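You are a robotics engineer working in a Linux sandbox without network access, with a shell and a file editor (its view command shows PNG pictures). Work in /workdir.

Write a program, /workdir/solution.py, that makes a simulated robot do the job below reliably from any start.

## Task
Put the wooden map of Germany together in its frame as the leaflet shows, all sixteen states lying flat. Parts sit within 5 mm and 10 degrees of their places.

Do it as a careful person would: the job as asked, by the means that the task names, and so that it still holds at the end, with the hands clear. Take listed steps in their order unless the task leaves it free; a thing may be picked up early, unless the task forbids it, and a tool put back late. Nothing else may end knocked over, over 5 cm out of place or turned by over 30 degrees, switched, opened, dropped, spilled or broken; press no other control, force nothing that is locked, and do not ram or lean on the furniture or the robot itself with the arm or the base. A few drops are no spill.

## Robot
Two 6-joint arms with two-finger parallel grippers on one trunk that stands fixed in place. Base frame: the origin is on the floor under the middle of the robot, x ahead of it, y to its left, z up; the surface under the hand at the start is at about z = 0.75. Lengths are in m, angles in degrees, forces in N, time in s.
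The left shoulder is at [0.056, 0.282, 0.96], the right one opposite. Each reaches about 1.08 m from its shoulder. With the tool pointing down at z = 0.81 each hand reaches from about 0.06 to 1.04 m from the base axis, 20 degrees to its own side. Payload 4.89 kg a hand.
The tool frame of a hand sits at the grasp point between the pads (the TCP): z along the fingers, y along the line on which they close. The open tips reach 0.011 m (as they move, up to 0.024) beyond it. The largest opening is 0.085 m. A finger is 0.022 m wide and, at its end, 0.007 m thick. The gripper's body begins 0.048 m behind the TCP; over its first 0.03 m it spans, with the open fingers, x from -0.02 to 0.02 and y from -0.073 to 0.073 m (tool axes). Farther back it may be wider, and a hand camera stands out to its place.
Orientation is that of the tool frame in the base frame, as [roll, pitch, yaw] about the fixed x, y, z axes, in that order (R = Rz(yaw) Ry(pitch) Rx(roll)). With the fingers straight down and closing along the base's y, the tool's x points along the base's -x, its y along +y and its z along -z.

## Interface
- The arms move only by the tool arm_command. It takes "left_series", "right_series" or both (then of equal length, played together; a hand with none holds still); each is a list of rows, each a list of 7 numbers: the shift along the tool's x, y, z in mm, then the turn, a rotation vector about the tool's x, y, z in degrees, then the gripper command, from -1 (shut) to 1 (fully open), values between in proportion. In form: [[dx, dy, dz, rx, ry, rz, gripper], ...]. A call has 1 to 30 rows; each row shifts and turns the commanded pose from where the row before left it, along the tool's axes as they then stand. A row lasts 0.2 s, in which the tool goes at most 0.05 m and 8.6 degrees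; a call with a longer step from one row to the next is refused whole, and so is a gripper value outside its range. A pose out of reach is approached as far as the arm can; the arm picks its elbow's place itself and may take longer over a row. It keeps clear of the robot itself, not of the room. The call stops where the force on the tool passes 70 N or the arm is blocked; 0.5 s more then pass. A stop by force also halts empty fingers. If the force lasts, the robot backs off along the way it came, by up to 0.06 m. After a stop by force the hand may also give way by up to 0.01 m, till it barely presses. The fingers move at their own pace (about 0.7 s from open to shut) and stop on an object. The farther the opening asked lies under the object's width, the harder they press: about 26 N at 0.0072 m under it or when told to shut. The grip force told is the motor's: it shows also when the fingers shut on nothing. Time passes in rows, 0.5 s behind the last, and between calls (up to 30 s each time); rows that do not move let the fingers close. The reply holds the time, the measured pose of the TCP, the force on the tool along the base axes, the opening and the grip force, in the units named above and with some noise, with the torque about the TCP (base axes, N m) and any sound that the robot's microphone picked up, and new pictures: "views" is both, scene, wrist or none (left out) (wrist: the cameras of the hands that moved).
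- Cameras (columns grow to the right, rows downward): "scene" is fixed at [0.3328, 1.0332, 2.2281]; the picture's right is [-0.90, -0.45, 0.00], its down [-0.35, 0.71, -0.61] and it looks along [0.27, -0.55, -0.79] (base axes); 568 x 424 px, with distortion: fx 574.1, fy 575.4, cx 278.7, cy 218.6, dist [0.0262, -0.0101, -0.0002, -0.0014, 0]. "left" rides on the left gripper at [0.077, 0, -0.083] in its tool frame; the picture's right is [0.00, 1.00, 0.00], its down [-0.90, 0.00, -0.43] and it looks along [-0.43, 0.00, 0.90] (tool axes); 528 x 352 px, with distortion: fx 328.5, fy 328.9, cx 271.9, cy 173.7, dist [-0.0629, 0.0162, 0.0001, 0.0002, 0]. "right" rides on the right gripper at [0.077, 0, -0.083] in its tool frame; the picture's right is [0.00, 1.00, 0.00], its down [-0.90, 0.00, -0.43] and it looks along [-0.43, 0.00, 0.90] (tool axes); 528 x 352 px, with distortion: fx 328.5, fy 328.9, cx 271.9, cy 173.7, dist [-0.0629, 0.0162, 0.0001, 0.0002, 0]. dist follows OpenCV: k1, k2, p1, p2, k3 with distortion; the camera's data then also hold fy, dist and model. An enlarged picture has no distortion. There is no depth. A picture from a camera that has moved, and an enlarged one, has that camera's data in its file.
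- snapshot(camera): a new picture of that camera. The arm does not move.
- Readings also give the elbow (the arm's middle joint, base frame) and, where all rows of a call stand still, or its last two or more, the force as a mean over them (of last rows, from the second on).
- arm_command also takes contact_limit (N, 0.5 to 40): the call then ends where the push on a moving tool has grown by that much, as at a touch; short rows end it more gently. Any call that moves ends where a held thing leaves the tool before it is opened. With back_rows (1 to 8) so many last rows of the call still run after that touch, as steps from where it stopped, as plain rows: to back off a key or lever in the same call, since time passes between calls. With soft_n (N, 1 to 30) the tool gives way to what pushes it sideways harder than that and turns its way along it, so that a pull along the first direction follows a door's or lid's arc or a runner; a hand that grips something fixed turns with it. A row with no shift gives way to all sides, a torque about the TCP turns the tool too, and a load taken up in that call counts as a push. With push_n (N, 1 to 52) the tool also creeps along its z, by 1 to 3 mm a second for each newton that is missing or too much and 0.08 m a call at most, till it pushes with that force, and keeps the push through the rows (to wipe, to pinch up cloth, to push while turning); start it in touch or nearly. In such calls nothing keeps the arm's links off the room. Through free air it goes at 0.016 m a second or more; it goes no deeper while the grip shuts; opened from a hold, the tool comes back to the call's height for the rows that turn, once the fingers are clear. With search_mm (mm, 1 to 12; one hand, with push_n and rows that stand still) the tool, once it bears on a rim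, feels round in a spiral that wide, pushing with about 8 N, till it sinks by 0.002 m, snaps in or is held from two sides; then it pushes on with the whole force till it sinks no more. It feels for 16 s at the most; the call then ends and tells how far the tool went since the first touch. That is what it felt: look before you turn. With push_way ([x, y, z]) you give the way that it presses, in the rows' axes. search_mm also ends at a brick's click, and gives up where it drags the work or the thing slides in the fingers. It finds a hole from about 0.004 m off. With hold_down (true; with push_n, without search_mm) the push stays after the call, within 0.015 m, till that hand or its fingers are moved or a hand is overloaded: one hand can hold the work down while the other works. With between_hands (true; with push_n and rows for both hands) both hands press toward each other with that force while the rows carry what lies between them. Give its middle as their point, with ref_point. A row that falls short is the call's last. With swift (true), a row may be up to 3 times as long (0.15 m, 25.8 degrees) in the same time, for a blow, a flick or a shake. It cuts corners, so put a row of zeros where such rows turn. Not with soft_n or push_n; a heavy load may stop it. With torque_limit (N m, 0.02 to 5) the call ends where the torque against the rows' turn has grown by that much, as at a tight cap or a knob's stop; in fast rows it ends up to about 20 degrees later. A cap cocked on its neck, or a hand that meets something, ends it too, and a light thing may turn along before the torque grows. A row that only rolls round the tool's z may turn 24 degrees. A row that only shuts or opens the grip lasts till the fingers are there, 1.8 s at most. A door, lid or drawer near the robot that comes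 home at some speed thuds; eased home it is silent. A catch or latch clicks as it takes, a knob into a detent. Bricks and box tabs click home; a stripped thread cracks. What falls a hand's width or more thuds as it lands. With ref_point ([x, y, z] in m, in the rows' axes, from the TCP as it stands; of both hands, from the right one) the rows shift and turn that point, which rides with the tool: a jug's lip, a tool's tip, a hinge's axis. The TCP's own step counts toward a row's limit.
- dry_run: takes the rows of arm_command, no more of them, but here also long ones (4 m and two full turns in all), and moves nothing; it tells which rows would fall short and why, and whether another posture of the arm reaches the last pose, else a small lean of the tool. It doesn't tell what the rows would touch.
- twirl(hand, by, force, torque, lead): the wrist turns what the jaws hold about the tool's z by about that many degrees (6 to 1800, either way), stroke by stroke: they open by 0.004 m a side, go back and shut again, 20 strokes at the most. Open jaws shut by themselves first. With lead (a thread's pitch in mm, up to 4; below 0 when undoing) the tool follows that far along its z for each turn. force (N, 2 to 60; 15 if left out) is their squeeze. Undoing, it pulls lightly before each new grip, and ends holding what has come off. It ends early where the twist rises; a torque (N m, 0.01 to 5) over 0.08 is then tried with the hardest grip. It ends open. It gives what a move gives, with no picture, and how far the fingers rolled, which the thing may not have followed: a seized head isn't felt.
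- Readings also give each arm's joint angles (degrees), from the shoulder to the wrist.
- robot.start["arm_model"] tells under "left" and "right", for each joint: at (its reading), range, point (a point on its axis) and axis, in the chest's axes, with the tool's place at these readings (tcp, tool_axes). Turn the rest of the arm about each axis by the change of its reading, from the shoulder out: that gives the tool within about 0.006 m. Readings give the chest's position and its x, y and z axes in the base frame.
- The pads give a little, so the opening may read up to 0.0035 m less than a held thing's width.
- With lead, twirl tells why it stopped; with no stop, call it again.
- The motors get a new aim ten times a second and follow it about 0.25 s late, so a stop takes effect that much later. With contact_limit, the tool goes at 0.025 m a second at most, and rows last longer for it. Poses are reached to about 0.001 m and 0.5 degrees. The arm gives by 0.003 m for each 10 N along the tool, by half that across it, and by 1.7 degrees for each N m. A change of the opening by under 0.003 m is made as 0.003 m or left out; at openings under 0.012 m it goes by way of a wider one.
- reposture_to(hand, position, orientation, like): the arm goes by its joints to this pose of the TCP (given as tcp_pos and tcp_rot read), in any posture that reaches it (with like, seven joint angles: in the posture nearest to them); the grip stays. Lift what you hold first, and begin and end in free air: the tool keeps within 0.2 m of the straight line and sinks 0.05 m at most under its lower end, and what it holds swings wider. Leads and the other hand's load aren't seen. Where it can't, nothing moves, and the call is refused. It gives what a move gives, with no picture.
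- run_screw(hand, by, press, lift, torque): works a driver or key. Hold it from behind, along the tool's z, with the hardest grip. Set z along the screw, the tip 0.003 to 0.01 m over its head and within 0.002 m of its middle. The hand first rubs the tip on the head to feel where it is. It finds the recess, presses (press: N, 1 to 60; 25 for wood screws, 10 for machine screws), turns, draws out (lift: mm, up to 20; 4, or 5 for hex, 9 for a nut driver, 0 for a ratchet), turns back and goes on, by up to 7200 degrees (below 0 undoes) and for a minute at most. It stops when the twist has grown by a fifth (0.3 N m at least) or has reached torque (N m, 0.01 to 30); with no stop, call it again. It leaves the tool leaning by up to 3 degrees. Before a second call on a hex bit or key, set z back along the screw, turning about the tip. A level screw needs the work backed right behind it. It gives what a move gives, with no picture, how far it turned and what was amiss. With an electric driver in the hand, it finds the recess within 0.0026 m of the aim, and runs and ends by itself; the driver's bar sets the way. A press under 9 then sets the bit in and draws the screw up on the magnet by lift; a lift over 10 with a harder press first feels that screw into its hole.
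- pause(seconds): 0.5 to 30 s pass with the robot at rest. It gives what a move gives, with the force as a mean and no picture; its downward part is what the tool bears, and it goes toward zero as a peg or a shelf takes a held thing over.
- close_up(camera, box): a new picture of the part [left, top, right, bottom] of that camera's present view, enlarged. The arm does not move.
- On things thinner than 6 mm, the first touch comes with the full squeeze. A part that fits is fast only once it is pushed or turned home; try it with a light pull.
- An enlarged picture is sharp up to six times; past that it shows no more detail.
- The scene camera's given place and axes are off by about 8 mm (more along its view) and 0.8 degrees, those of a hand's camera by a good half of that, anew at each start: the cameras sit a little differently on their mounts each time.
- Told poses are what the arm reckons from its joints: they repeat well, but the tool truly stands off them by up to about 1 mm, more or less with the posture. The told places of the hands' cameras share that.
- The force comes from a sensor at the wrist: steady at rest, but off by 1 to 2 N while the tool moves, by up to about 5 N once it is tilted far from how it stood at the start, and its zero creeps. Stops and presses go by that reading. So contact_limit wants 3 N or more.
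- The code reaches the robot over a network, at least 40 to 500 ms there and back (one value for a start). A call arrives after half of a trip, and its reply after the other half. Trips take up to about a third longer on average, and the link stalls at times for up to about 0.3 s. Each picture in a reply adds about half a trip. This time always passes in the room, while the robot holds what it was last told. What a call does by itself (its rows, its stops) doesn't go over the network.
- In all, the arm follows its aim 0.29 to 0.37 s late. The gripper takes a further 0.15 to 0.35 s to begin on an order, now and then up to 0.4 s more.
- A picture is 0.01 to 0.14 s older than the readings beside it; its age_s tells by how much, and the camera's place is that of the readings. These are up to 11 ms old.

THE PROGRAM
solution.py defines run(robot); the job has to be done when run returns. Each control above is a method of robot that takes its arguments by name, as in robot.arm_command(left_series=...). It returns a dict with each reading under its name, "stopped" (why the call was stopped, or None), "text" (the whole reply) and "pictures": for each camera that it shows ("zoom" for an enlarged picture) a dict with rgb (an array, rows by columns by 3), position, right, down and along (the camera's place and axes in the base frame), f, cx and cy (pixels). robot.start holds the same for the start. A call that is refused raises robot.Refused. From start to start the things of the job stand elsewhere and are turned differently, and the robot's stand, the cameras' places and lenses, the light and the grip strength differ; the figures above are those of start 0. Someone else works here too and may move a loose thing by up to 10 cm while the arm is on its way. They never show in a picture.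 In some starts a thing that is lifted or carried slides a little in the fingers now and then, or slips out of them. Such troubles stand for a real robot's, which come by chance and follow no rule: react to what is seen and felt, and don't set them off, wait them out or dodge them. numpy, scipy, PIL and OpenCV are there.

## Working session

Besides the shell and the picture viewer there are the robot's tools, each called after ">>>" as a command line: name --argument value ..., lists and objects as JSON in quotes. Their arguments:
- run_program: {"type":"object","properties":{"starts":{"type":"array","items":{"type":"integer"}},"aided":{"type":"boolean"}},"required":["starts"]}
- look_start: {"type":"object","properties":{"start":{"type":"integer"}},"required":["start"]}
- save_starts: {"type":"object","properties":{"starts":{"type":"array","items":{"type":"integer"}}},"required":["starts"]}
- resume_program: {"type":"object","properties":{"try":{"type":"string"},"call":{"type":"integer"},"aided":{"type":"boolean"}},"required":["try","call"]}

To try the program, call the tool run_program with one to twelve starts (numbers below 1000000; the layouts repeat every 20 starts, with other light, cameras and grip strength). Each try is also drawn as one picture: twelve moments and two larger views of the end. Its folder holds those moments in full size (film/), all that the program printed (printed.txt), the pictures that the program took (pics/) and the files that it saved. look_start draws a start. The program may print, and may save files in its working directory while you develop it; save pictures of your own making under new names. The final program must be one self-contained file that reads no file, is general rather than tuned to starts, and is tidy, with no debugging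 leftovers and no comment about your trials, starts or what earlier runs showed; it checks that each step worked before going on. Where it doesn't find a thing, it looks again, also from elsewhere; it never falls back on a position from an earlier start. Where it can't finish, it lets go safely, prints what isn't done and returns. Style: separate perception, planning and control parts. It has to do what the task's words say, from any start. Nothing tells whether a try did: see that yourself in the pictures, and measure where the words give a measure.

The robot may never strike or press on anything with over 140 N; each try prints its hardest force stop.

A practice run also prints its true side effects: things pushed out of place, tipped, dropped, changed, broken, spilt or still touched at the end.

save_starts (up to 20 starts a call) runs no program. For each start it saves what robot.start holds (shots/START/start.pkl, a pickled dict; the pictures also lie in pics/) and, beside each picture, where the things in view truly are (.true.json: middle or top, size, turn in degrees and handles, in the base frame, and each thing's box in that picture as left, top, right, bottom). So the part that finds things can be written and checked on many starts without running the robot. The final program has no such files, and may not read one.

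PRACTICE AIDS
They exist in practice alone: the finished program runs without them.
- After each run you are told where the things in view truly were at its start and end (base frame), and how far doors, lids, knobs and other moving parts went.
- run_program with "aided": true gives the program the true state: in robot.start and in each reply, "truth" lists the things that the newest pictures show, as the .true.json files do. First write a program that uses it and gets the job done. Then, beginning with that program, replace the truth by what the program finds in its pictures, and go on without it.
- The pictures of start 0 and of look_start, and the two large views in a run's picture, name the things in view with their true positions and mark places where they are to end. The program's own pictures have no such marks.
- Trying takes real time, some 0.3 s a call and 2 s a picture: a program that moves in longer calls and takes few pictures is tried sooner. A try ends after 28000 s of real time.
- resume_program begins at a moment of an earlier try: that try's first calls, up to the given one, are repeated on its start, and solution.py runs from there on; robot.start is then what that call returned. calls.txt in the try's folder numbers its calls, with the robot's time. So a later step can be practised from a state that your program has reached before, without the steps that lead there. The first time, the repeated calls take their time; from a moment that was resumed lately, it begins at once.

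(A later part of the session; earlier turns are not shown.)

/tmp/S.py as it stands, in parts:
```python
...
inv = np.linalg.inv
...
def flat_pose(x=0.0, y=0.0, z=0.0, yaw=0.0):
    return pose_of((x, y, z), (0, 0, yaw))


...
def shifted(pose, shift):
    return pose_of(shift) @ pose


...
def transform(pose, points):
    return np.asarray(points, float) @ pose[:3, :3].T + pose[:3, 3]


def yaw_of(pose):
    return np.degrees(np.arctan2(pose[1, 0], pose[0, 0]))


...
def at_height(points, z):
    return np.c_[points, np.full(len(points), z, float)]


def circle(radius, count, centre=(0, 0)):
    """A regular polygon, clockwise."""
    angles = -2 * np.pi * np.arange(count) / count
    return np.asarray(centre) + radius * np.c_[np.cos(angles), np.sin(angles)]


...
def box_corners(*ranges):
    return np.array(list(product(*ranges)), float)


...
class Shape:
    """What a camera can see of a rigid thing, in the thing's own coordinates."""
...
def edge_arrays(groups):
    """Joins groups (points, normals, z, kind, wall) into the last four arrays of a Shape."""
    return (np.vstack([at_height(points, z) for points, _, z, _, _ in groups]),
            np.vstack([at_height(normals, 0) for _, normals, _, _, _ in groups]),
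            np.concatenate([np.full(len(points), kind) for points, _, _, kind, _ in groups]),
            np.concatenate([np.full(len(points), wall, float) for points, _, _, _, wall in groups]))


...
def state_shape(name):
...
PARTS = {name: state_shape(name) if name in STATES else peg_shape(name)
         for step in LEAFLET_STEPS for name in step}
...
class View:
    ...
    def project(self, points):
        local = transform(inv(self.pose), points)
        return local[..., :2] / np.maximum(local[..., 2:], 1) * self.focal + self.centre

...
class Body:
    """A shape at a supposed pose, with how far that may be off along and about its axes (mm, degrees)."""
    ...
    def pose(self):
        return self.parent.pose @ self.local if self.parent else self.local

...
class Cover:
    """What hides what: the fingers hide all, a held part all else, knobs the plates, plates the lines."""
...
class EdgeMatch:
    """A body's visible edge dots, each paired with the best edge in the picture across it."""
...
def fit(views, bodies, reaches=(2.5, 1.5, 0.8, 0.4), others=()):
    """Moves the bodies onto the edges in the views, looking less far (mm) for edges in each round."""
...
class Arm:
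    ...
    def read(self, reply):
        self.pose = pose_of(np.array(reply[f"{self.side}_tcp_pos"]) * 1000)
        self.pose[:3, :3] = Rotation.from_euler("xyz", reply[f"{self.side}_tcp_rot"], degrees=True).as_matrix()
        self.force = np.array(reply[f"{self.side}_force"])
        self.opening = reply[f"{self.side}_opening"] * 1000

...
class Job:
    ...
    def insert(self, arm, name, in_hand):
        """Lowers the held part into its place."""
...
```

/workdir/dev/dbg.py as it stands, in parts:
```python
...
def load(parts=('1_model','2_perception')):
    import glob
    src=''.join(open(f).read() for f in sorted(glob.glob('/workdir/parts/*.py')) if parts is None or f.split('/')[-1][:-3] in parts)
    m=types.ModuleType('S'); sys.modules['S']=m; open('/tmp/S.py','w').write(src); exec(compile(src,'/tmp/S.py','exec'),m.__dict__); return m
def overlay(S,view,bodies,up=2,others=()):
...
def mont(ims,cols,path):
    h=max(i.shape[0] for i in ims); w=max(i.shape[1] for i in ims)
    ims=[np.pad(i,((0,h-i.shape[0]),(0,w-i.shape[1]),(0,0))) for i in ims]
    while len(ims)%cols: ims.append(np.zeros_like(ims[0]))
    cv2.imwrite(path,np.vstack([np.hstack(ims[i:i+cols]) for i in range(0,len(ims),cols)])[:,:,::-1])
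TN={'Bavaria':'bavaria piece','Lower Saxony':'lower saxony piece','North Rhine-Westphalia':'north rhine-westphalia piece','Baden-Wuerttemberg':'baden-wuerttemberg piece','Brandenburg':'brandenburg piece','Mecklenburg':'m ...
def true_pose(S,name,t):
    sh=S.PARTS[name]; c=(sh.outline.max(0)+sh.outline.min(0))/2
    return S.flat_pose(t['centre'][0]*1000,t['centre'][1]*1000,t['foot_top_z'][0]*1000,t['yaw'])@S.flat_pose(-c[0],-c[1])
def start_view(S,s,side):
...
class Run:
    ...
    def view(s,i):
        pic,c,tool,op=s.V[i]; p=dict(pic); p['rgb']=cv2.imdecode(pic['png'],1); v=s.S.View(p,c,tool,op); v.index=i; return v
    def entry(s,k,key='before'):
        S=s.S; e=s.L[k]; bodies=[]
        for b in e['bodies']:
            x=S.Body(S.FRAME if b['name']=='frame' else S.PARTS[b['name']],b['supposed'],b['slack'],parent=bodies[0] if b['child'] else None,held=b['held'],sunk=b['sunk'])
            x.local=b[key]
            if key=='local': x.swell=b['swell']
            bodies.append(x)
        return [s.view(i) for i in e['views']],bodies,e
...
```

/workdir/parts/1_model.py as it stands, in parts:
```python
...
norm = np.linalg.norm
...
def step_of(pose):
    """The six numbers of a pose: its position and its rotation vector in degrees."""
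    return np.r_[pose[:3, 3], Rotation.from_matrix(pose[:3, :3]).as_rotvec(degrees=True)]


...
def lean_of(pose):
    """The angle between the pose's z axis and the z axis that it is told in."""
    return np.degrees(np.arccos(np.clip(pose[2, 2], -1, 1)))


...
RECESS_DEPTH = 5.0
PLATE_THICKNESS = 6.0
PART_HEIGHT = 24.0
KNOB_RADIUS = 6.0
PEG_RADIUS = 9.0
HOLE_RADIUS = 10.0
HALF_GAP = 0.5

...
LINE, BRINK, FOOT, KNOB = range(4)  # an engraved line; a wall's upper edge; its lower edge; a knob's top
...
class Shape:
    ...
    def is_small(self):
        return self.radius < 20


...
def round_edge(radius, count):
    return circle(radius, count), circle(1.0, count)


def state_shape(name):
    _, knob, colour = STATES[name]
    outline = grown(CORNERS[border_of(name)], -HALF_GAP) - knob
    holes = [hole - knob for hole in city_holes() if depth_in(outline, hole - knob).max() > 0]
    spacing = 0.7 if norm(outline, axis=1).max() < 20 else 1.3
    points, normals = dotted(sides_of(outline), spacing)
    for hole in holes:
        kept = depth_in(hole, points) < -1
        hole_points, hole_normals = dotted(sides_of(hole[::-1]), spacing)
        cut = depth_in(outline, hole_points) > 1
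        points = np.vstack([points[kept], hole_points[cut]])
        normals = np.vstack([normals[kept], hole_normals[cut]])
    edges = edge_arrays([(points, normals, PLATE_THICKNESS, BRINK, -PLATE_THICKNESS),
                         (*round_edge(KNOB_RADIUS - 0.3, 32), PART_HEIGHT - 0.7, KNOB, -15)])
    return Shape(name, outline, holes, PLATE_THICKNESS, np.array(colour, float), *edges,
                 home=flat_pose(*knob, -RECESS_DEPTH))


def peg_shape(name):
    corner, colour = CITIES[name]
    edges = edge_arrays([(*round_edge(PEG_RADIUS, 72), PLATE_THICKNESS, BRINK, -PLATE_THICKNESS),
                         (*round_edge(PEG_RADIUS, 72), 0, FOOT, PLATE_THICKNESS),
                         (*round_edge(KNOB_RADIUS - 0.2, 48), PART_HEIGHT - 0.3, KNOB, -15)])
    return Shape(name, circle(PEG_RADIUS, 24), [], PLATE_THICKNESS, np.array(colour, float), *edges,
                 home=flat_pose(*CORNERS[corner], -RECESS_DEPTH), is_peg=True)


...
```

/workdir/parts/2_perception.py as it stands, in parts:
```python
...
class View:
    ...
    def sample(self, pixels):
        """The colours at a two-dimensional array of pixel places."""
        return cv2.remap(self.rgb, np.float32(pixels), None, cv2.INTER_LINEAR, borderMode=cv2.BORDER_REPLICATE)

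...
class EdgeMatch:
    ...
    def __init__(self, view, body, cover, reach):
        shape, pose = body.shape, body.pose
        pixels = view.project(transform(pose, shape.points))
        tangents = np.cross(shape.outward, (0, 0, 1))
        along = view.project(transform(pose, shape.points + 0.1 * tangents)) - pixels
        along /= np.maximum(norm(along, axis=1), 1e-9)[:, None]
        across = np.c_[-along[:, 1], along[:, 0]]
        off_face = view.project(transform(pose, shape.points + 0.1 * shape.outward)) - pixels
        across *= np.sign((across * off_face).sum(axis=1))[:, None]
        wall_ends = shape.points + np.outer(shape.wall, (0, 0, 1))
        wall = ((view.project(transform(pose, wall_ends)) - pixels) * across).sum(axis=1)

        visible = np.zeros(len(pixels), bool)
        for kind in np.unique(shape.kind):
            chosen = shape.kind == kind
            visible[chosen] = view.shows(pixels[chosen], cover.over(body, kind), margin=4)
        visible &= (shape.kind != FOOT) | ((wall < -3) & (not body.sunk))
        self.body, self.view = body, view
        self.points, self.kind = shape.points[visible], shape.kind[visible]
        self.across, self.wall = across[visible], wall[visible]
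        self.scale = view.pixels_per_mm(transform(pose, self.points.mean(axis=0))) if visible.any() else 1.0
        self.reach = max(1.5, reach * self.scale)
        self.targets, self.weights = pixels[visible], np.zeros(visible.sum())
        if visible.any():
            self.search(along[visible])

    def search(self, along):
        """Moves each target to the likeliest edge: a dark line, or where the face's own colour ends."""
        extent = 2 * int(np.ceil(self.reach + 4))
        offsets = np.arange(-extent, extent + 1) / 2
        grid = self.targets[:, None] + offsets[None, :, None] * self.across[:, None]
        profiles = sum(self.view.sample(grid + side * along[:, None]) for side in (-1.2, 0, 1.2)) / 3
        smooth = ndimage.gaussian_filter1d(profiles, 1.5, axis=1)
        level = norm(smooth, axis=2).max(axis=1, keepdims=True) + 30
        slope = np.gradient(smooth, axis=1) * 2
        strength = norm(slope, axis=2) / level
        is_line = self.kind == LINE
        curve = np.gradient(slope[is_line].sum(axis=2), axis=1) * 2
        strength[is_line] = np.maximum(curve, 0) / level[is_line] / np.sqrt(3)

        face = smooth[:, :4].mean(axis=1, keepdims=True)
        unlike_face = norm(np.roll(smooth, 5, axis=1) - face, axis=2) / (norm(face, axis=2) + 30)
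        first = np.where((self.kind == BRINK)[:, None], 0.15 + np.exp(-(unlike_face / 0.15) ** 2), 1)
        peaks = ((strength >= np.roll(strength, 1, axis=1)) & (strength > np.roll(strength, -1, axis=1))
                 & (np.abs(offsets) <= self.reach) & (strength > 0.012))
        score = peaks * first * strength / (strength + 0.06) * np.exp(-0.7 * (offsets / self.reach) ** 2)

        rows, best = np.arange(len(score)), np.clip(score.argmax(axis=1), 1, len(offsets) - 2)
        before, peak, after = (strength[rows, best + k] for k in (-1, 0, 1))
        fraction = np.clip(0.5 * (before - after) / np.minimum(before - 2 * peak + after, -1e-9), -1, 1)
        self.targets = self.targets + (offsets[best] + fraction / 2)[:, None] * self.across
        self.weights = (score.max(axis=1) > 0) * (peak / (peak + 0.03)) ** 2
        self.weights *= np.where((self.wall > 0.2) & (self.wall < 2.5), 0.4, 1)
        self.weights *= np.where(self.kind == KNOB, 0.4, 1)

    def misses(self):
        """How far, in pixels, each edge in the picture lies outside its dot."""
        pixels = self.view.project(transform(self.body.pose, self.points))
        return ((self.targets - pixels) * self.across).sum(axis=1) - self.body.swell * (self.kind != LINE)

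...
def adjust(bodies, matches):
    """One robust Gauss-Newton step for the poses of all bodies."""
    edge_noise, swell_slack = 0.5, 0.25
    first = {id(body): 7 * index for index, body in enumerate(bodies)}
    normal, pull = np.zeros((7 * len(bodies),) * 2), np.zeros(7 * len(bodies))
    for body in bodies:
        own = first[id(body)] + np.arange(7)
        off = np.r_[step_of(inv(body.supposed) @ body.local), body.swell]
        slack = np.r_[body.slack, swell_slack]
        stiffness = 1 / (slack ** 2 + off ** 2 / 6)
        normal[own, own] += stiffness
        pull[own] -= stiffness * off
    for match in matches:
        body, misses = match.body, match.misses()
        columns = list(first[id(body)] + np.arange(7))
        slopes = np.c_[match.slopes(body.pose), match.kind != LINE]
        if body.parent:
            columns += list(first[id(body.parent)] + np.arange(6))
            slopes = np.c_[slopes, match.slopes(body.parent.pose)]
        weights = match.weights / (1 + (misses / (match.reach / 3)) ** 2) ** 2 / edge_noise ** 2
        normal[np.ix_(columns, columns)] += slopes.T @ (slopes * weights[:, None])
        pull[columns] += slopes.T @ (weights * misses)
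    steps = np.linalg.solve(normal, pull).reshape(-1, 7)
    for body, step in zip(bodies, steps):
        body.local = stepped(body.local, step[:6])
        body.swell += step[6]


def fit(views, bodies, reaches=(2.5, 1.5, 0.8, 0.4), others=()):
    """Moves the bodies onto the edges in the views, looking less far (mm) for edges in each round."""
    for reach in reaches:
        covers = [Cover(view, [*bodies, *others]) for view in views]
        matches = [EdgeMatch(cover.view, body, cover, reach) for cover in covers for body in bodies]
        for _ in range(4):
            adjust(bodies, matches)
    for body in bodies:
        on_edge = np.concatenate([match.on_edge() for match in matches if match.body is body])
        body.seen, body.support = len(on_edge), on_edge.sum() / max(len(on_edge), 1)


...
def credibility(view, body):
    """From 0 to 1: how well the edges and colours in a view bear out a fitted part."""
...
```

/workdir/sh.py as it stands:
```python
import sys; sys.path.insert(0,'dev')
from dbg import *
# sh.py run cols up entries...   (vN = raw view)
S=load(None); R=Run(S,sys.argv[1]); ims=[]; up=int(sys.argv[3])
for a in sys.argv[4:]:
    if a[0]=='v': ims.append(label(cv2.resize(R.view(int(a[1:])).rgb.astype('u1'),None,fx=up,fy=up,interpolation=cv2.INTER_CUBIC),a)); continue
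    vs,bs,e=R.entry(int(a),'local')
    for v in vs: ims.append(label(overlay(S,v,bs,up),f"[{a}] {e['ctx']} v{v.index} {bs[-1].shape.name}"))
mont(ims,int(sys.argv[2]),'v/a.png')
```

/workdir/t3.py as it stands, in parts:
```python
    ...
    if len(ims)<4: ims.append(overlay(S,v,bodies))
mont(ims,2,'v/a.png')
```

```bash
cd /workdir && cat > t12.py <<'EOF'
import sys; sys.path.insert(0,'dev')
from dbg import *
import copy
S=load(None); np.set_printoptions(suppress=True,linewidth=200,precision=2)
R=Run(S,'006')
S.HALF_GAP=0.42; S.PLATE_THICKNESS=6.8
def only(shape,keep):
    s=copy.copy(shape)
    for a in('points','outward','kind','wall'): setattr(s,a,getattr(shape,a)[keep])
    return s
for k in (7,11,15,19,23,27,31,37,41,43,42,44,57,61,65,69):
    vs,bs,e=R.entry(k,'local'); b=bs[0]; v=vs[0]; full=S.state_shape(b.shape.name); sh=only(full,full.kind==S.BRINK)
    z0=750 if k==61 else 754
    b=S.Body(sh,S.flat_pose(*b.pose[:2,3],z0,S.yaw_of(b.pose)),(5,5,1,.05,.05,5)); S.fit([v],[b],(3,2,1.5,1,.6,.4))
    x=np.array([0,0,5.9,22.0])
    def ring(y):
        e=S.edge_arrays([(S.circle(y[2],48)+y[:2],S.circle(1,48),y[3],S.KNOB,-15)]); return S.Shape('p',S.circle(9,24),[],6,np.zeros(3),*e)
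    for reach in (1.5,1,.7,.5,.4):
        kb=S.Body(ring(x),b.pose,np.ones(6)); m=S.EdgeMatch(v,kb,S.Cover(v,[]),reach)
        idx=[np.flatnonzero((np.abs(kb.shape.points-p).sum(1)<1e-9))[0] for p in m.points]
        w=np.sqrt(m.weights)*(m.wall<1)
        def f(y): return np.r_[w*((m.targets-v.project(S.transform(b.pose,ring(y).points[idx])))*m.across).sum(1),y[1]*0,y[:2]*3]
        r=S.least_squares(f,x,loss='soft_l1',f_scale=.5); x=r.x
    eye=S.transform(S.inv(b.pose),v.pose[:3,3])
    print(f"{sh.name[:10]:10} sup {b.support:.2f} z {b.pose[2,3]-z0:.2f} sw {b.swell:.2f}",x,'tan',round(np.hypot(*eye[:2])/eye[2],2),'eff',round(x[2]+(x[3]-22)*np.hypot(*eye[:2])/(eye[2]-22),2))
EOF
python3 t12.py
```

```text
North Rhin sup 1.00 z -0.18 sw 0.04 [-0.02 -0.    5.91 22.95] tan 0.44 eff 6.4
Saxony-Anh sup 0.95 z -0.10 sw 0.11 [-0.   -0.07  5.89 22.84] tan 0.44 eff 6.32
Brandenbur sup 0.99 z -0.30 sw 0.12 [ 0.46 -0.08  5.78 22.35] tan 0.48 eff 5.98
Lower Saxo sup 0.92 z 0.14 sw 0.08 [ 0.08 -0.31  5.93 22.46] tan 0.48 eff 6.18
Mecklenbur sup 1.00 z -0.16 sw 0.03 [-0.05  0.02  5.94 22.67] tan 0.44 eff 6.27
Schleswig- sup 1.00 z 0.07 sw 0.01 [ 0.21  0.11  5.85 22.9 ] tan 0.5 eff 6.37
Bavaria    sup 1.00 z -0.23 sw 0.06 [ 0.03 -0.01  5.78 22.27] tan 0.49 eff 5.93
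Baden-Wuer sup 1.00 z 0.26 sw 0.07 [ 0.26  0.12  5.84 22.56] tan 0.48 eff 6.16
Saarland   sup 1.00 z -0.47 sw -0.00 [ 0.13  0.05  5.9  22.08] tan 0.49 eff 5.94
Saarland   sup 1.00 z -0.37 sw -0.01 [ 0.18  0.01  5.92 22.13] tan 0.51 eff 5.99
Saarland   sup 1.00 z -0.54 sw -0.04 [ 0.28 -0.04  5.93 21.9 ] tan 0.32 eff 5.89
Saarland   sup 1.00 z -0.48 sw -0.03 [ 0.28 -0.04  5.93 21.94] tan 0.32 eff 5.91
Rhineland- sup 1.00 z -0.24 sw 0.02 [ 0.11 -0.1   5.88 22.47] tan 0.48 eff 6.15
Hesse      sup 0.97 z -0.14 sw 0.02 [ 0.25 -0.04  5.9  22.1 ] tan 0.48 eff 5.96
Thuringia  sup 0.93 z 0.37 sw -0.07 [-0.08 -0.04  5.85 22.7 ] tan 0.44 eff 6.21
Saxony     sup 0.98 z 0.01 sw 0.03 [ 0.    0.    5.93 22.94] tan 0.44 eff 6.41
```

```bash
cd /workdir && cat > t13.py <<'EOF'
import sys; sys.path.insert(0,'dev')
from dbg import *
import matplotlib
S=load(None)
im=np.full((700,1300,3),255,'u1')
for s in range(20):
    _,T=start_view(S,s,'left'); f=T['map frame']; F=S.flat_pose(f['centre'][0]*1000,f['centre'][1]*1000,763,f['yaw'])
    if s==0: print(T.keys())
    for n,t in TN.items():
        if t in T:
            p=(S.inv(F)@true_pose(S,n,T[t]))[:3,3]; cv2.circle(im,(int(650+p[0]),int(400-p[1])),4 if not S.PARTS[n].is_small else 2,(255,0,0) if T[t]['foot_top_z'][0]<0.752 else (0,0,0),-1)
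cv2.rectangle(im,(520,235),(780,565),(0,128,0))
for x,y in S.SURVEY_SPOTS:
    for k in(1,-1): cv2.drawMarker(im,(650+k*x,400-y),(0,0,255))
cv2.imwrite('v/b.png',im[:,:,::-1])
EOF
sed -i '/import matplotlib/d' t13.py; python3 t13.py; python3 sh.py 006 3 1 v5 v10 v16 v17 v21 v23
```

```text
dict_keys(['map frame', 'bavaria piece', 'lower saxony piece', 'north rhine-westphalia piece', 'baden-wuerttemberg piece', 'brandenburg piece', 'mecklenburg piece', 'saxony-anhalt piece', 'hesse piece', 'rhineland-palatinate piece', 'saxony piece', 'thuringia piece', 'schleswig-holstein piece', 'saarland piece', 'hamburg peg', 'bremen peg'])
```

View /workdir/v/b.png

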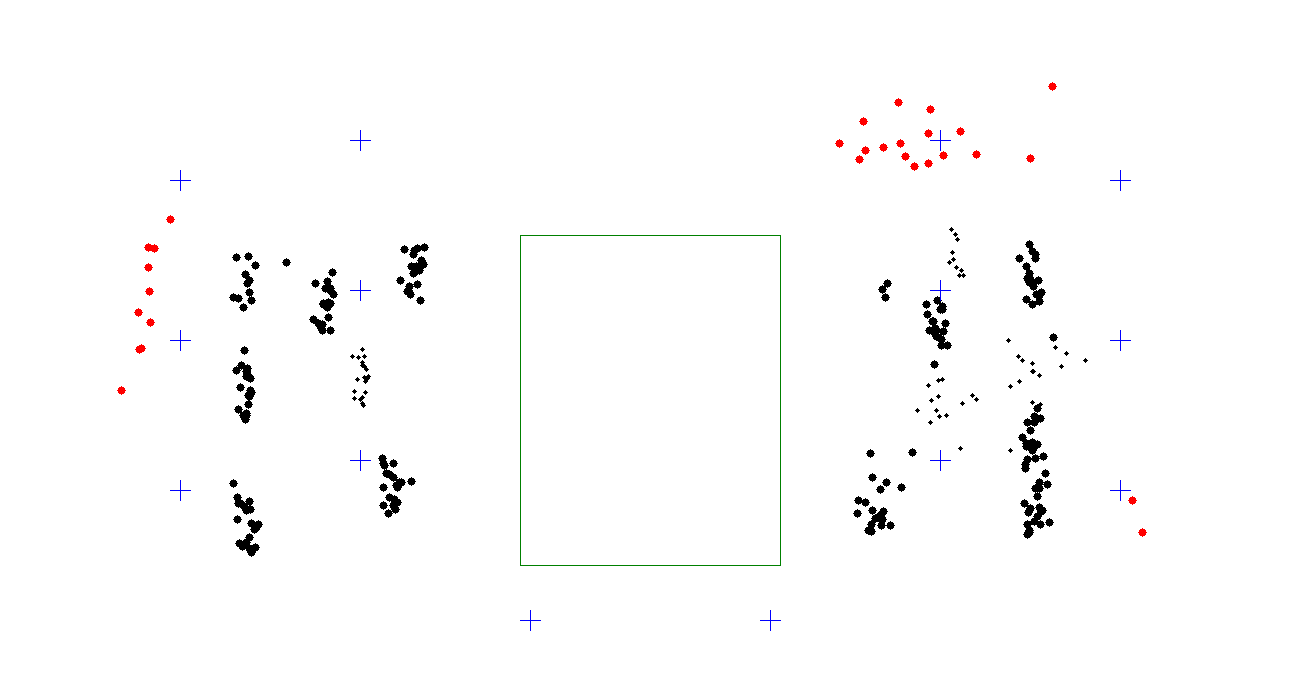

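View /workdir/v/a.png

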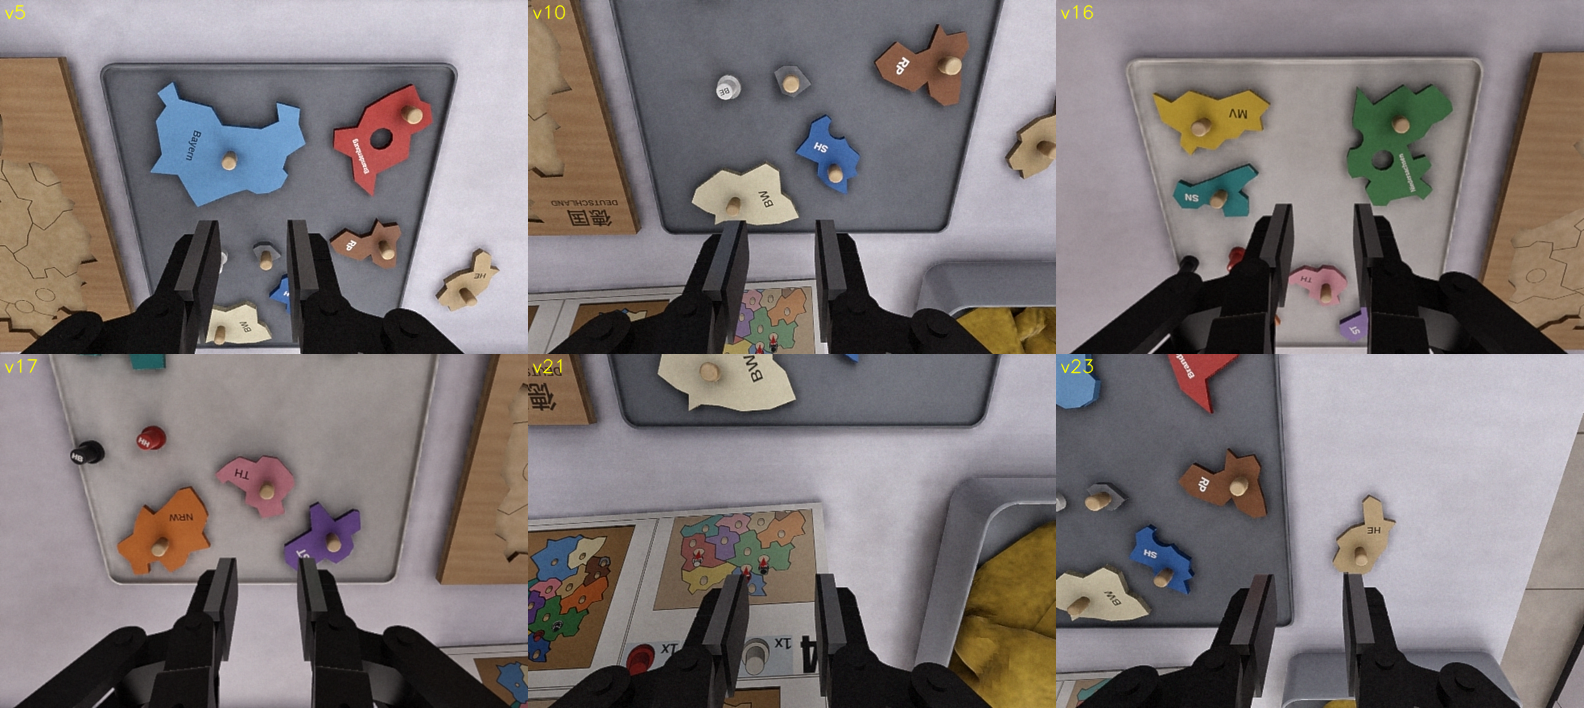

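```bash
cd /workdir && python3 - <<'EOF'
import re
def sub(path, old, new, count=1):
    s=open(path).read(); assert old in s,(path,old); open(path,'w').write(s.replace(old,new,count))
m='parts/1_model.py'; p='parts/2_perception.py'
sub(m,"PLATE_THICKNESS = 6.0","PLATE_THICKNESS = 6.8")
sub(m,"HALF_GAP = 0.5","HALF_GAP = 0.42\nSMALL_RADIUS = 20.0")
sub(m,"return self.radius < 20","return self.radius < SMALL_RADIUS")
sub(m,"""    spacing = 0.7 if norm(outline, axis=1).max() < 20 else 1.3
""","""    is_small = norm(outline, axis=1).max() < SMALL_RADIUS
    spacing = 0.7 if is_small else 1.3
""")
sub(m,"""    edges = edge_arrays([(points, normals, PLATE_THICKNESS, BRINK, -PLATE_THICKNESS),
                         (*round_edge(KNOB_RADIUS - 0.3, 32), PART_HEIGHT - 0.7, KNOB, -15)])
    return Shape(name, outline, holes, PLATE_THICKNESS, np.array(colour, float), *edges,
""","""    groups = [(points, normals, PLATE_THICKNESS, BRINK, -PLATE_THICKNESS)]
    if is_small:
        groups.append((*round_edge(KNOB_RADIUS - 0.1, 48), PART_HEIGHT - 1.8, KNOB, -15))
    return Shape(name, outline, holes, PLATE_THICKNESS, np.array(colour, float), *edge_arrays(groups),
""")
sub(m,"(*round_edge(PEG_RADIUS, 72), 0, FOOT, PLATE_THICKNESS),","(*round_edge(PEG_RADIUS, 72), 0.55, FOOT, PLATE_THICKNESS),")
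sub(m,"(*round_edge(KNOB_RADIUS - 0.2, 48), PART_HEIGHT - 0.3, KNOB, -15)])","(*round_edge(KNOB_RADIUS - 0.05, 64), PART_HEIGHT - 0.95, KNOB, -15)])")
sub(p,"""        visible &= (shape.kind != FOOT) | ((wall < -3) & (not body.sunk))
""","""        visible &= (shape.kind != FOOT) | ((wall < -3) & (not body.sunk))
        visible &= (shape.kind != KNOB) | (wall < 1)
""")
sub(p,"""        self.weights *= np.where(self.kind == KNOB, 0.4, 1)
""","")
sub(p,"""    edge_noise, swell_slack = 0.5, 0.25
""","""    swell_slack = 0.2
""")
sub(p,"""        slack = np.r_[body.slack, swell_slack]
        stiffness = 1 / (slack ** 2 + off ** 2 / 6)
""","""        stiffness = 1 / np.r_[body.slack, swell_slack] ** 2
""")
sub(p,"""        weights = match.weights / (1""","""        edge_noise = np.hypot(0.5, 0.2 * match.scale)
        weights = match.weights / (1""")
sub(p,"""        on_edge = np.concatenate([match.on_edge() for match in matches if match.body is body])
        body.seen, body.support = len(on_edge), on_edge.sum() / max(len(on_edge), 1)
""","""        own = [match for match in matches if match.body is body]
        on_edge = np.concatenate([match.on_edge() for match in own])
        of_knob = on_edge[np.concatenate([match.kind == KNOB for match in own])]
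        body.seen, body.support = len(on_edge), on_edge.sum() / max(len(on_edge), 1)
        if len(of_knob) > 8:
            body.support = min(body.support, of_knob.mean() + 0.2)
""")
EOF
cat > t14.py <<'EOF'
import sys; sys.path.insert(0,'dev')
from dbg import *
S=load(None); np.set_printoptions(suppress=True,linewidth=200,precision=2)
R=Run(S,'006')
for k,e in enumerate(R.L):
    n=e['bodies'][-1]['name']
    if not (k<80 or k in (108,109,110,111,112,113,133,134,135,136,137)) or 44<k<57: continue
    vs,bs,e=R.entry(k,'before'); b=bs[-1]
    if e['ctx']=='examine':
        z=754 if k!=61 else 750
        b.supposed=b.local=S.flat_pose(*e['bodies'][-1]['pose'][:2,3],753,S.yaw_of(e['bodies'][-1]['pose'])) if k not in(108,) else S.flat_pose(704,-379,753)
        S.fit(vs,bs,e['reaches']); print(k,'exam ',n[:8],f'sup {b.support:.2f}/{b.seen} cred {S.credibility(vs[0],b):.2f} sw {b.swell:.2f} z {b.pose[2,3]-z:.2f} lean {S.lean_of(b.pose):.1f}',b.pose[:2,3])
    elif e['ctx']=='check':
        if b.shape.is_small: b.slack=np.array([.7,.7,.4,1,1,3]); b.supposed=b.local=bs[0].pose@b.shape.home
        S.fit(vs,bs,e['reaches']); print(k,'check',n[:8],f'sup {b.support:.2f}/{b.seen} sw {b.swell:.2f}',S.step_of(S.inv(bs[0].pose@b.shape.home)@b.pose),f'frame {bs[0].support:.2f}',np.array([o.support for o in bs[1:-1] if o.seen>25]))
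EOF
python3 t14.py
```

```text
0 exam  Saarland sup 0.66/103 cred 0.66 sw 0.01 z -0.20 lean 0.2 [686.4  339.66]
1 exam  Hamburg sup 0.51/117 cred 0.51 sw -0.00 z -1.36 lean 0.1 [530.39 453.83]
2 exam  Bremen sup 0.28/117 cred 0.28 sw 0.00 z -1.25 lean 0.1 [562.19 434.87]
3 exam  Bremen sup 0.50/118 cred 0.19 sw -0.00 z -1.22 lean 0.0 [678.39 336.76]
4 exam  Berlin sup 0.99/113 cred 0.99 sw 0.02 z -0.31 lean 0.0 [690.77 290.66]
5 exam  Hamburg sup 1.00/115 cred 1.00 sw 0.00 z -0.95 lean 0.1 [ 692.85 -326.88]
6 exam  Bremen sup 1.00/118 cred 1.00 sw -0.00 z -0.90 lean 0.2 [ 703.81 -379.08]
7 exam  North Rh sup 1.00/175 cred 1.00 sw 0.03 z -0.19 lean 0.0 [ 784.26 -331.27]
10 check North Rh sup 1.00/166 sw -0.01 [ 0.36  0.1  -0.22  0.65 -0.18 -0.17] frame 0.99 []
11 exam  Saxony-A sup 0.95/151 cred 0.95 sw 0.07 z 0.00 lean 0.0 [ 780.08 -180.08]
14 check Saxony-A sup 0.99/143 sw 0.09 [ 0.55 -0.06 -0.49  0.29  0.28  0.64] frame 0.93 [1.]
15 exam  Brandenb sup 0.98/184 cred 0.98 sw 0.13 z -0.40 lean 0.2 [540.87 454.81]
18 check Brandenb sup 0.95/182 sw 0.02 [ 0.31 -0.18 -0.22  0.04  0.28  0.13] frame 1.00 [1. 1.]
19 exam  Lower Sa sup 0.93/284 cred 0.93 sw 0.07 z 0.15 lean 0.1 [ 552.36 -177.03]
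22 check Lower Sa sup 0.95/280 sw 0.06 [ 0.73  0.47  0.72  0.13 -1.34  0.31] frame 1.00 [1.   1.   0.87]
23 exam  Mecklenb sup 1.00/172 cred 1.00 sw 0.04 z -0.24 lean 0.1 [ 553.84 -334.93]
26 check Mecklenb sup 1.00/157 sw -0.04 [-0.15  0.53  0.28  0.27  0.22 -0.39] frame 0.91 [1.   0.9  0.91]
27 exam  Schleswi sup 1.00/131 cred 1.00 sw 0.03 z -0.07 lean 0.2 [760.47 376.14]
30 check Schleswi sup 0.77/131 sw 0.05 [-0.17 -0.43  0.94  0.49  0.05  0.56] frame 0.95 [1.   1.   0.97 0.88 1.  ]
31 exam  Bavaria sup 1.00/276 cred 1.00 sw 0.02 z -0.17 lean 0.2 [578.99 310.37]
32 exam  Bavaria sup 0.14/278 cred 0.14 sw -0.02 z -2.66 lean 0.1 [581.76 309.89]
33 exam  Bavaria sup 1.00/278 cred 1.00 sw -0.00 z -0.00 lean 0.2 [607.23 300.24]
36 check Bavaria sup 0.97/272 sw -0.06 [-0.21  0.17  0.22  0.18 -0.04  0.04] frame 0.92 [1. 1. 1.]
37 exam  Baden-Wu sup 1.00/180 cred 1.00 sw 0.03 z 0.31 lean 0.1 [793.58 286.86]
40 check Baden-Wu sup 1.00/178 sw -0.04 [-0.08 -0.61 -0.16  0.45  0.43 -0.24] frame 0.87 [1. 1. 1. 1. 1.]
41 exam  Saarland sup 1.00/103 cred 1.00 sw 0.01 z -0.74 lean 0.3 [686.23 339.95]
42 exam  Saarland sup 0.99/108 cred 0.99 sw 0.01 z -0.89 lean 0.4 [686.06 339.85]
43 exam  Saarland sup 1.00/103 cred 1.00 sw 0.02 z -0.48 lean 0.3 [686.05 339.86]
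44 exam  Saarland sup 0.99/107 cred 0.99 sw 0.02 z -0.78 lean 0.3 [686.19 339.71]
57 exam  Rhinelan sup 1.00/153 cred 1.00 sw 0.02 z -0.30 lean 0.1 [673.48 456.03]
60 check Rhinelan sup 0.89/151 sw -0.02 [-0.27  0.65  1.25  1.06  1.04  0.61] frame 0.85 [1.   1.   1.   0.89 0.99]
61 exam  Hesse sup 0.98/158 cred 0.98 sw -0.02 z -0.03 lean 0.2 [741.84 556.78]
64 check Hesse sup 1.00/148 sw -0.10 [ 0.34  0.42 -0.18  0.38 -0.05 -0.71] frame 0.92 [0.99 1.   0.98 0.99 0.87 1.   1.   0.86]
65 exam  Thuringi sup 0.93/131 cred 0.93 sw -0.03 z 0.33 lean 0.2 [ 732.07 -236.59]
68 check Thuringi sup 1.00/131 sw -0.07 [ 0.29  0.35  0.95 -0.67 -0.23 -0.05] frame 0.83 [0.84 0.91 0.97 0.93 1.   1.   0.99 0.82 1.  ]
69 exam  Saxony sup 0.98/158 cred 0.98 sw 0.04 z 0.04 lean 0.2 [ 619.43 -331.01]
72 check Saxony sup 0.93/151 sw 0.02 [ 0.34  0.76 -0.48 -0.1  -0.44 -0.  ] frame 0.88 [1.   0.93 0.84 0.71 1.   1.   1.   1.   0.68 1.   1.  ]
73 exam  Berlin sup 0.42/116 cred 0.42 sw -0.03 z -4.17 lean 0.3 [693.84 290.63]
108 exam  Bremen sup 0.97/117 cred 0.97 sw 0.00 z -0.54 lean 0.1 [ 704.25 -378.1 ]
109 exam  Bremen sup 0.99/114 cred 0.99 sw -0.00 z -0.99 lean 0.1 [ 704.22 -378.42]
110 exam  Bremen sup 0.97/115 cred 0.97 sw 0.00 z -0.72 lean 0.1 [ 704.14 -378.39]
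133 exam  Hamburg sup 0.93/116 cred 0.93 sw 0.01 z -0.48 lean 0.1 [ 693.26 -326.18]
137 check Hamburg sup 0.92/166 sw 0.14 [ 0.03 -2.39  0.35  0.06  0.   -0.01] frame 0.68 [0.99 0.93 0.83 0.91 1.   0.87 0.9  1.   1.  ]
```

```bash
cd /workdir && python3 - <<'EOF'
def sub(path, old, new, count=1):
    s=open(path).read(); assert old in s,(path,old); open(path,'w').write(s.replace(old,new,count))
p='parts/2_perception.py'
sub(p,"""        self.targets, self.weights = pixels[visible], np.zeros(visible.sum())
""","""        self.targets, self.weights = pixels[visible], np.zeros(visible.sum())
        self.pixels = self.targets
""")
sub(p,"""    def misses(self):
""","""    def best_shift(self, span):
        \"\"\"The level shift of the body, by up to span (mm), that lays all its dots on edges at once.\"\"\"
        steps = np.arange(-span, span + 0.01, max(0.25, 0.7 / self.scale))
        shifts = at_height(box_corners(steps, steps), 0)
        middle = transform(self.body.pose, self.points.mean(axis=0))
        moves = self.view.project(middle + shifts) - self.view.project(middle)
        half = max(1.0, 0.25 * self.scale) * self.across
        inner, outer = (np.log(self.view.sample(self.pixels + side * half + moves[:, None]) + 20) for side in (-1, 1))
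        contrast = norm(outer - inner, axis=2)
        score = (contrast / (contrast + 0.2)).mean(axis=1) - 0.04 * (norm(shifts, axis=1) / span) ** 2
        return shifts[score.argmax()]

    def misses(self):
""")
sub(p,"""def fit(views, bodies, reaches=(2.5, 1.5, 0.8, 0.4), others=()):
""","""def snap(view, body, span, others=()):
    \"\"\"Shifts a body to where it best meets the edges, as the start for a fit.\"\"\"
    match = EdgeMatch(view, body, Cover(view, [body, *others]), 0)
    if len(match.points) > 10:
        body.local = shifted(body.local, match.best_shift(span))


def fit(views, bodies, reaches=(2.5, 1.5, 0.8, 0.4), others=()):
""")
EOF
python3 - <<'EOF'
s=open('/workdir/t14.py').read()
s=s.replace("        S.fit(vs,bs,e['reaches']); print(k,'exam '","        S.snap(vs[-1],b,5); S.fit(vs,bs,(1,.7,.4) if b.shape.is_small else (2,1.2,.7,.4)); print(k,'exam '")
s=s.replace("        S.fit(vs,bs,e['reaches']); print(k,'check'","        S.fit(vs,bs[:-1],(3,1.5,.8,.4),[b]); b.supposed=b.local=bs[0].pose@b.shape.home; S.snap(vs[-1],b,1,bs[:-1]); S.fit(vs,bs,(1,.7,.4));  ims.append(overlay(S,vs[-1],bs,2)) if k in(137,30,60,68) else 0; print(k,'check'")
s=s.replace("R=Run","ims=[]; R=Run")+"mont(ims,2,'v/a.png')\n"
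open('/workdir/t14.py','w').write(s)
EOF
python3 t14.py
```

```text
0 exam  Saarland sup 0.62/103 cred 0.62 sw 0.01 z -0.21 lean 0.2 [686.41 339.66]
1 exam  Hamburg sup 0.51/117 cred 0.51 sw 0.00 z -0.97 lean 0.1 [530.44 454.01]
2 exam  Bremen sup 0.26/117 cred 0.26 sw -0.01 z -1.08 lean 0.0 [565.53 439.78]
3 exam  Bremen sup 0.60/118 cred 0.60 sw 0.00 z -0.91 lean 0.0 [679.18 335.24]
4 exam  Berlin sup 0.98/113 cred 0.98 sw 0.02 z -0.31 lean 0.1 [690.77 290.66]
5 exam  Hamburg sup 1.00/115 cred 1.00 sw 0.00 z -0.95 lean 0.1 [ 692.85 -326.88]
6 exam  Bremen sup 1.00/118 cred 1.00 sw -0.00 z -0.89 lean 0.2 [ 703.81 -379.08]
7 exam  North Rh sup 1.00/175 cred 1.00 sw 0.03 z -0.19 lean 0.0 [ 784.26 -331.27]
10 check North Rh sup 1.00/166 sw -0.01 [ 0.36  0.1  -0.23  0.65 -0.18 -0.17] frame 0.99 []
11 exam  Saxony-A sup 0.95/151 cred 0.95 sw 0.07 z 0.00 lean 0.0 [ 780.08 -180.08]
14 check Saxony-A sup 0.99/143 sw 0.09 [ 0.55 -0.06 -0.5   0.29  0.29  0.64] frame 0.93 [1.]
15 exam  Brandenb sup 0.98/184 cred 0.98 sw 0.13 z -0.40 lean 0.2 [540.87 454.81]
18 check Brandenb sup 0.96/182 sw 0.00 [ 0.34 -0.15 -0.27  0.14  0.34  0.23] frame 1.00 [1. 1.]
19 exam  Lower Sa sup 0.93/284 cred 0.93 sw 0.07 z 0.15 lean 0.1 [ 552.36 -177.03]
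22 check Lower Sa sup 0.95/280 sw -0.07 [ 0.59  0.36  0.15  0.24 -0.08  0.39] frame 1.00 [1.   1.   0.87]
23 exam  Mecklenb sup 1.00/172 cred 1.00 sw 0.04 z -0.24 lean 0.1 [ 553.84 -334.93]
26 check Mecklenb sup 1.00/157 sw -0.05 [-0.15  0.52  0.3   0.28  0.24 -0.38] frame 0.91 [1.   0.9  0.91]
27 exam  Schleswi sup 1.00/131 cred 1.00 sw 0.03 z -0.07 lean 0.2 [760.47 376.14]
30 check Schleswi sup 0.78/131 sw 0.07 [-0.13 -0.49  1.04  0.55 -0.24  0.47] frame 0.95 [1.   1.   0.97 0.88 1.  ]
31 exam  Bavaria sup 1.00/276 cred 1.00 sw 0.02 z -0.17 lean 0.2 [578.99 310.37]
32 exam  Bavaria sup 0.19/278 cred 0.19 sw -0.00 z -1.59 lean 0.0 [580.89 309.69]
33 exam  Bavaria sup 1.00/278 cred 1.00 sw -0.00 z -0.00 lean 0.2 [607.23 300.24]
36 check Bavaria sup 0.97/272 sw -0.06 [-0.21  0.17  0.21  0.18 -0.04  0.04] frame 0.92 [1. 1. 1.]
37 exam  Baden-Wu sup 1.00/180 cred 1.00 sw 0.03 z 0.32 lean 0.1 [793.58 286.86]
40 check Baden-Wu sup 1.00/178 sw -0.04 [-0.08 -0.61 -0.16  0.45  0.42 -0.24] frame 0.87 [1. 1. 1. 1. 1.]
41 exam  Saarland sup 1.00/103 cred 1.00 sw 0.01 z -0.74 lean 0.3 [686.23 339.95]
42 exam  Saarland sup 0.99/108 cred 0.99 sw 0.01 z -0.89 lean 0.4 [686.06 339.85]
43 exam  Saarland sup 1.00/103 cred 1.00 sw 0.02 z -0.48 lean 0.3 [686.05 339.86]
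44 exam  Saarland sup 0.98/107 cred 0.98 sw 0.02 z -0.77 lean 0.3 [686.19 339.71]
57 exam  Rhinelan sup 1.00/153 cred 1.00 sw 0.02 z -0.29 lean 0.1 [673.48 456.03]
60 check Rhinelan sup 0.89/151 sw -0.01 [-0.24  0.66  1.19  1.06  1.03  0.61] frame 0.85 [1.   1.   1.   0.89 0.99]
61 exam  Hesse sup 0.98/158 cred 0.98 sw -0.02 z -0.02 lean 0.2 [741.84 556.78]
64 check Hesse sup 1.00/148 sw -0.10 [ 0.33  0.4  -0.16  0.36 -0.04 -0.71] frame 0.92 [0.99 1.   0.98 0.97 0.87 1.   1.   0.86]
65 exam  Thuringi sup 0.93/131 cred 0.93 sw -0.03 z 0.33 lean 0.2 [ 732.07 -236.59]
68 check Thuringi sup 1.00/131 sw -0.08 [ 0.3   0.34  0.96 -0.67 -0.22 -0.04] frame 0.83 [0.84 0.91 0.97 0.93 1.   1.   0.99 0.82 1.  ]
69 exam  Saxony sup 0.97/158 cred 0.97 sw 0.04 z 0.04 lean 0.2 [ 619.44 -331.01]
72 check Saxony sup 0.94/151 sw 0.03 [ 0.34  0.76 -0.48 -0.11 -0.43  0.  ] frame 0.88 [1.   0.93 0.83 0.71 1.   1.   1.   1.   0.68 1.   1.  ]
73 exam  Berlin sup 1.00/116 cred 1.00 sw 0.02 z 0.14 lean 0.0 [690.55 290.63]
108 exam  Bremen sup 0.97/117 cred 0.97 sw 0.00 z -0.54 lean 0.1 [ 704.24 -378.1 ]
109 exam  Bremen sup 0.99/114 cred 0.99 sw -0.00 z -0.99 lean 0.1 [ 704.22 -378.42]
110 exam  Bremen sup 0.97/115 cred 0.97 sw -0.00 z -0.71 lean 0.1 [ 704.14 -378.39]
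133 exam  Hamburg sup 0.93/116 cred 0.93 sw 0.01 z -0.48 lean 0.1 [ 693.26 -326.18]
137 check Hamburg sup 0.32/165 sw -0.02 [-0.1  -0.62 -0.08  0.42  0.31  0.  ] frame 0.68 [0.99 0.93 0.81 0.91 1.   0.86 0.9  1.   1.  ]
```

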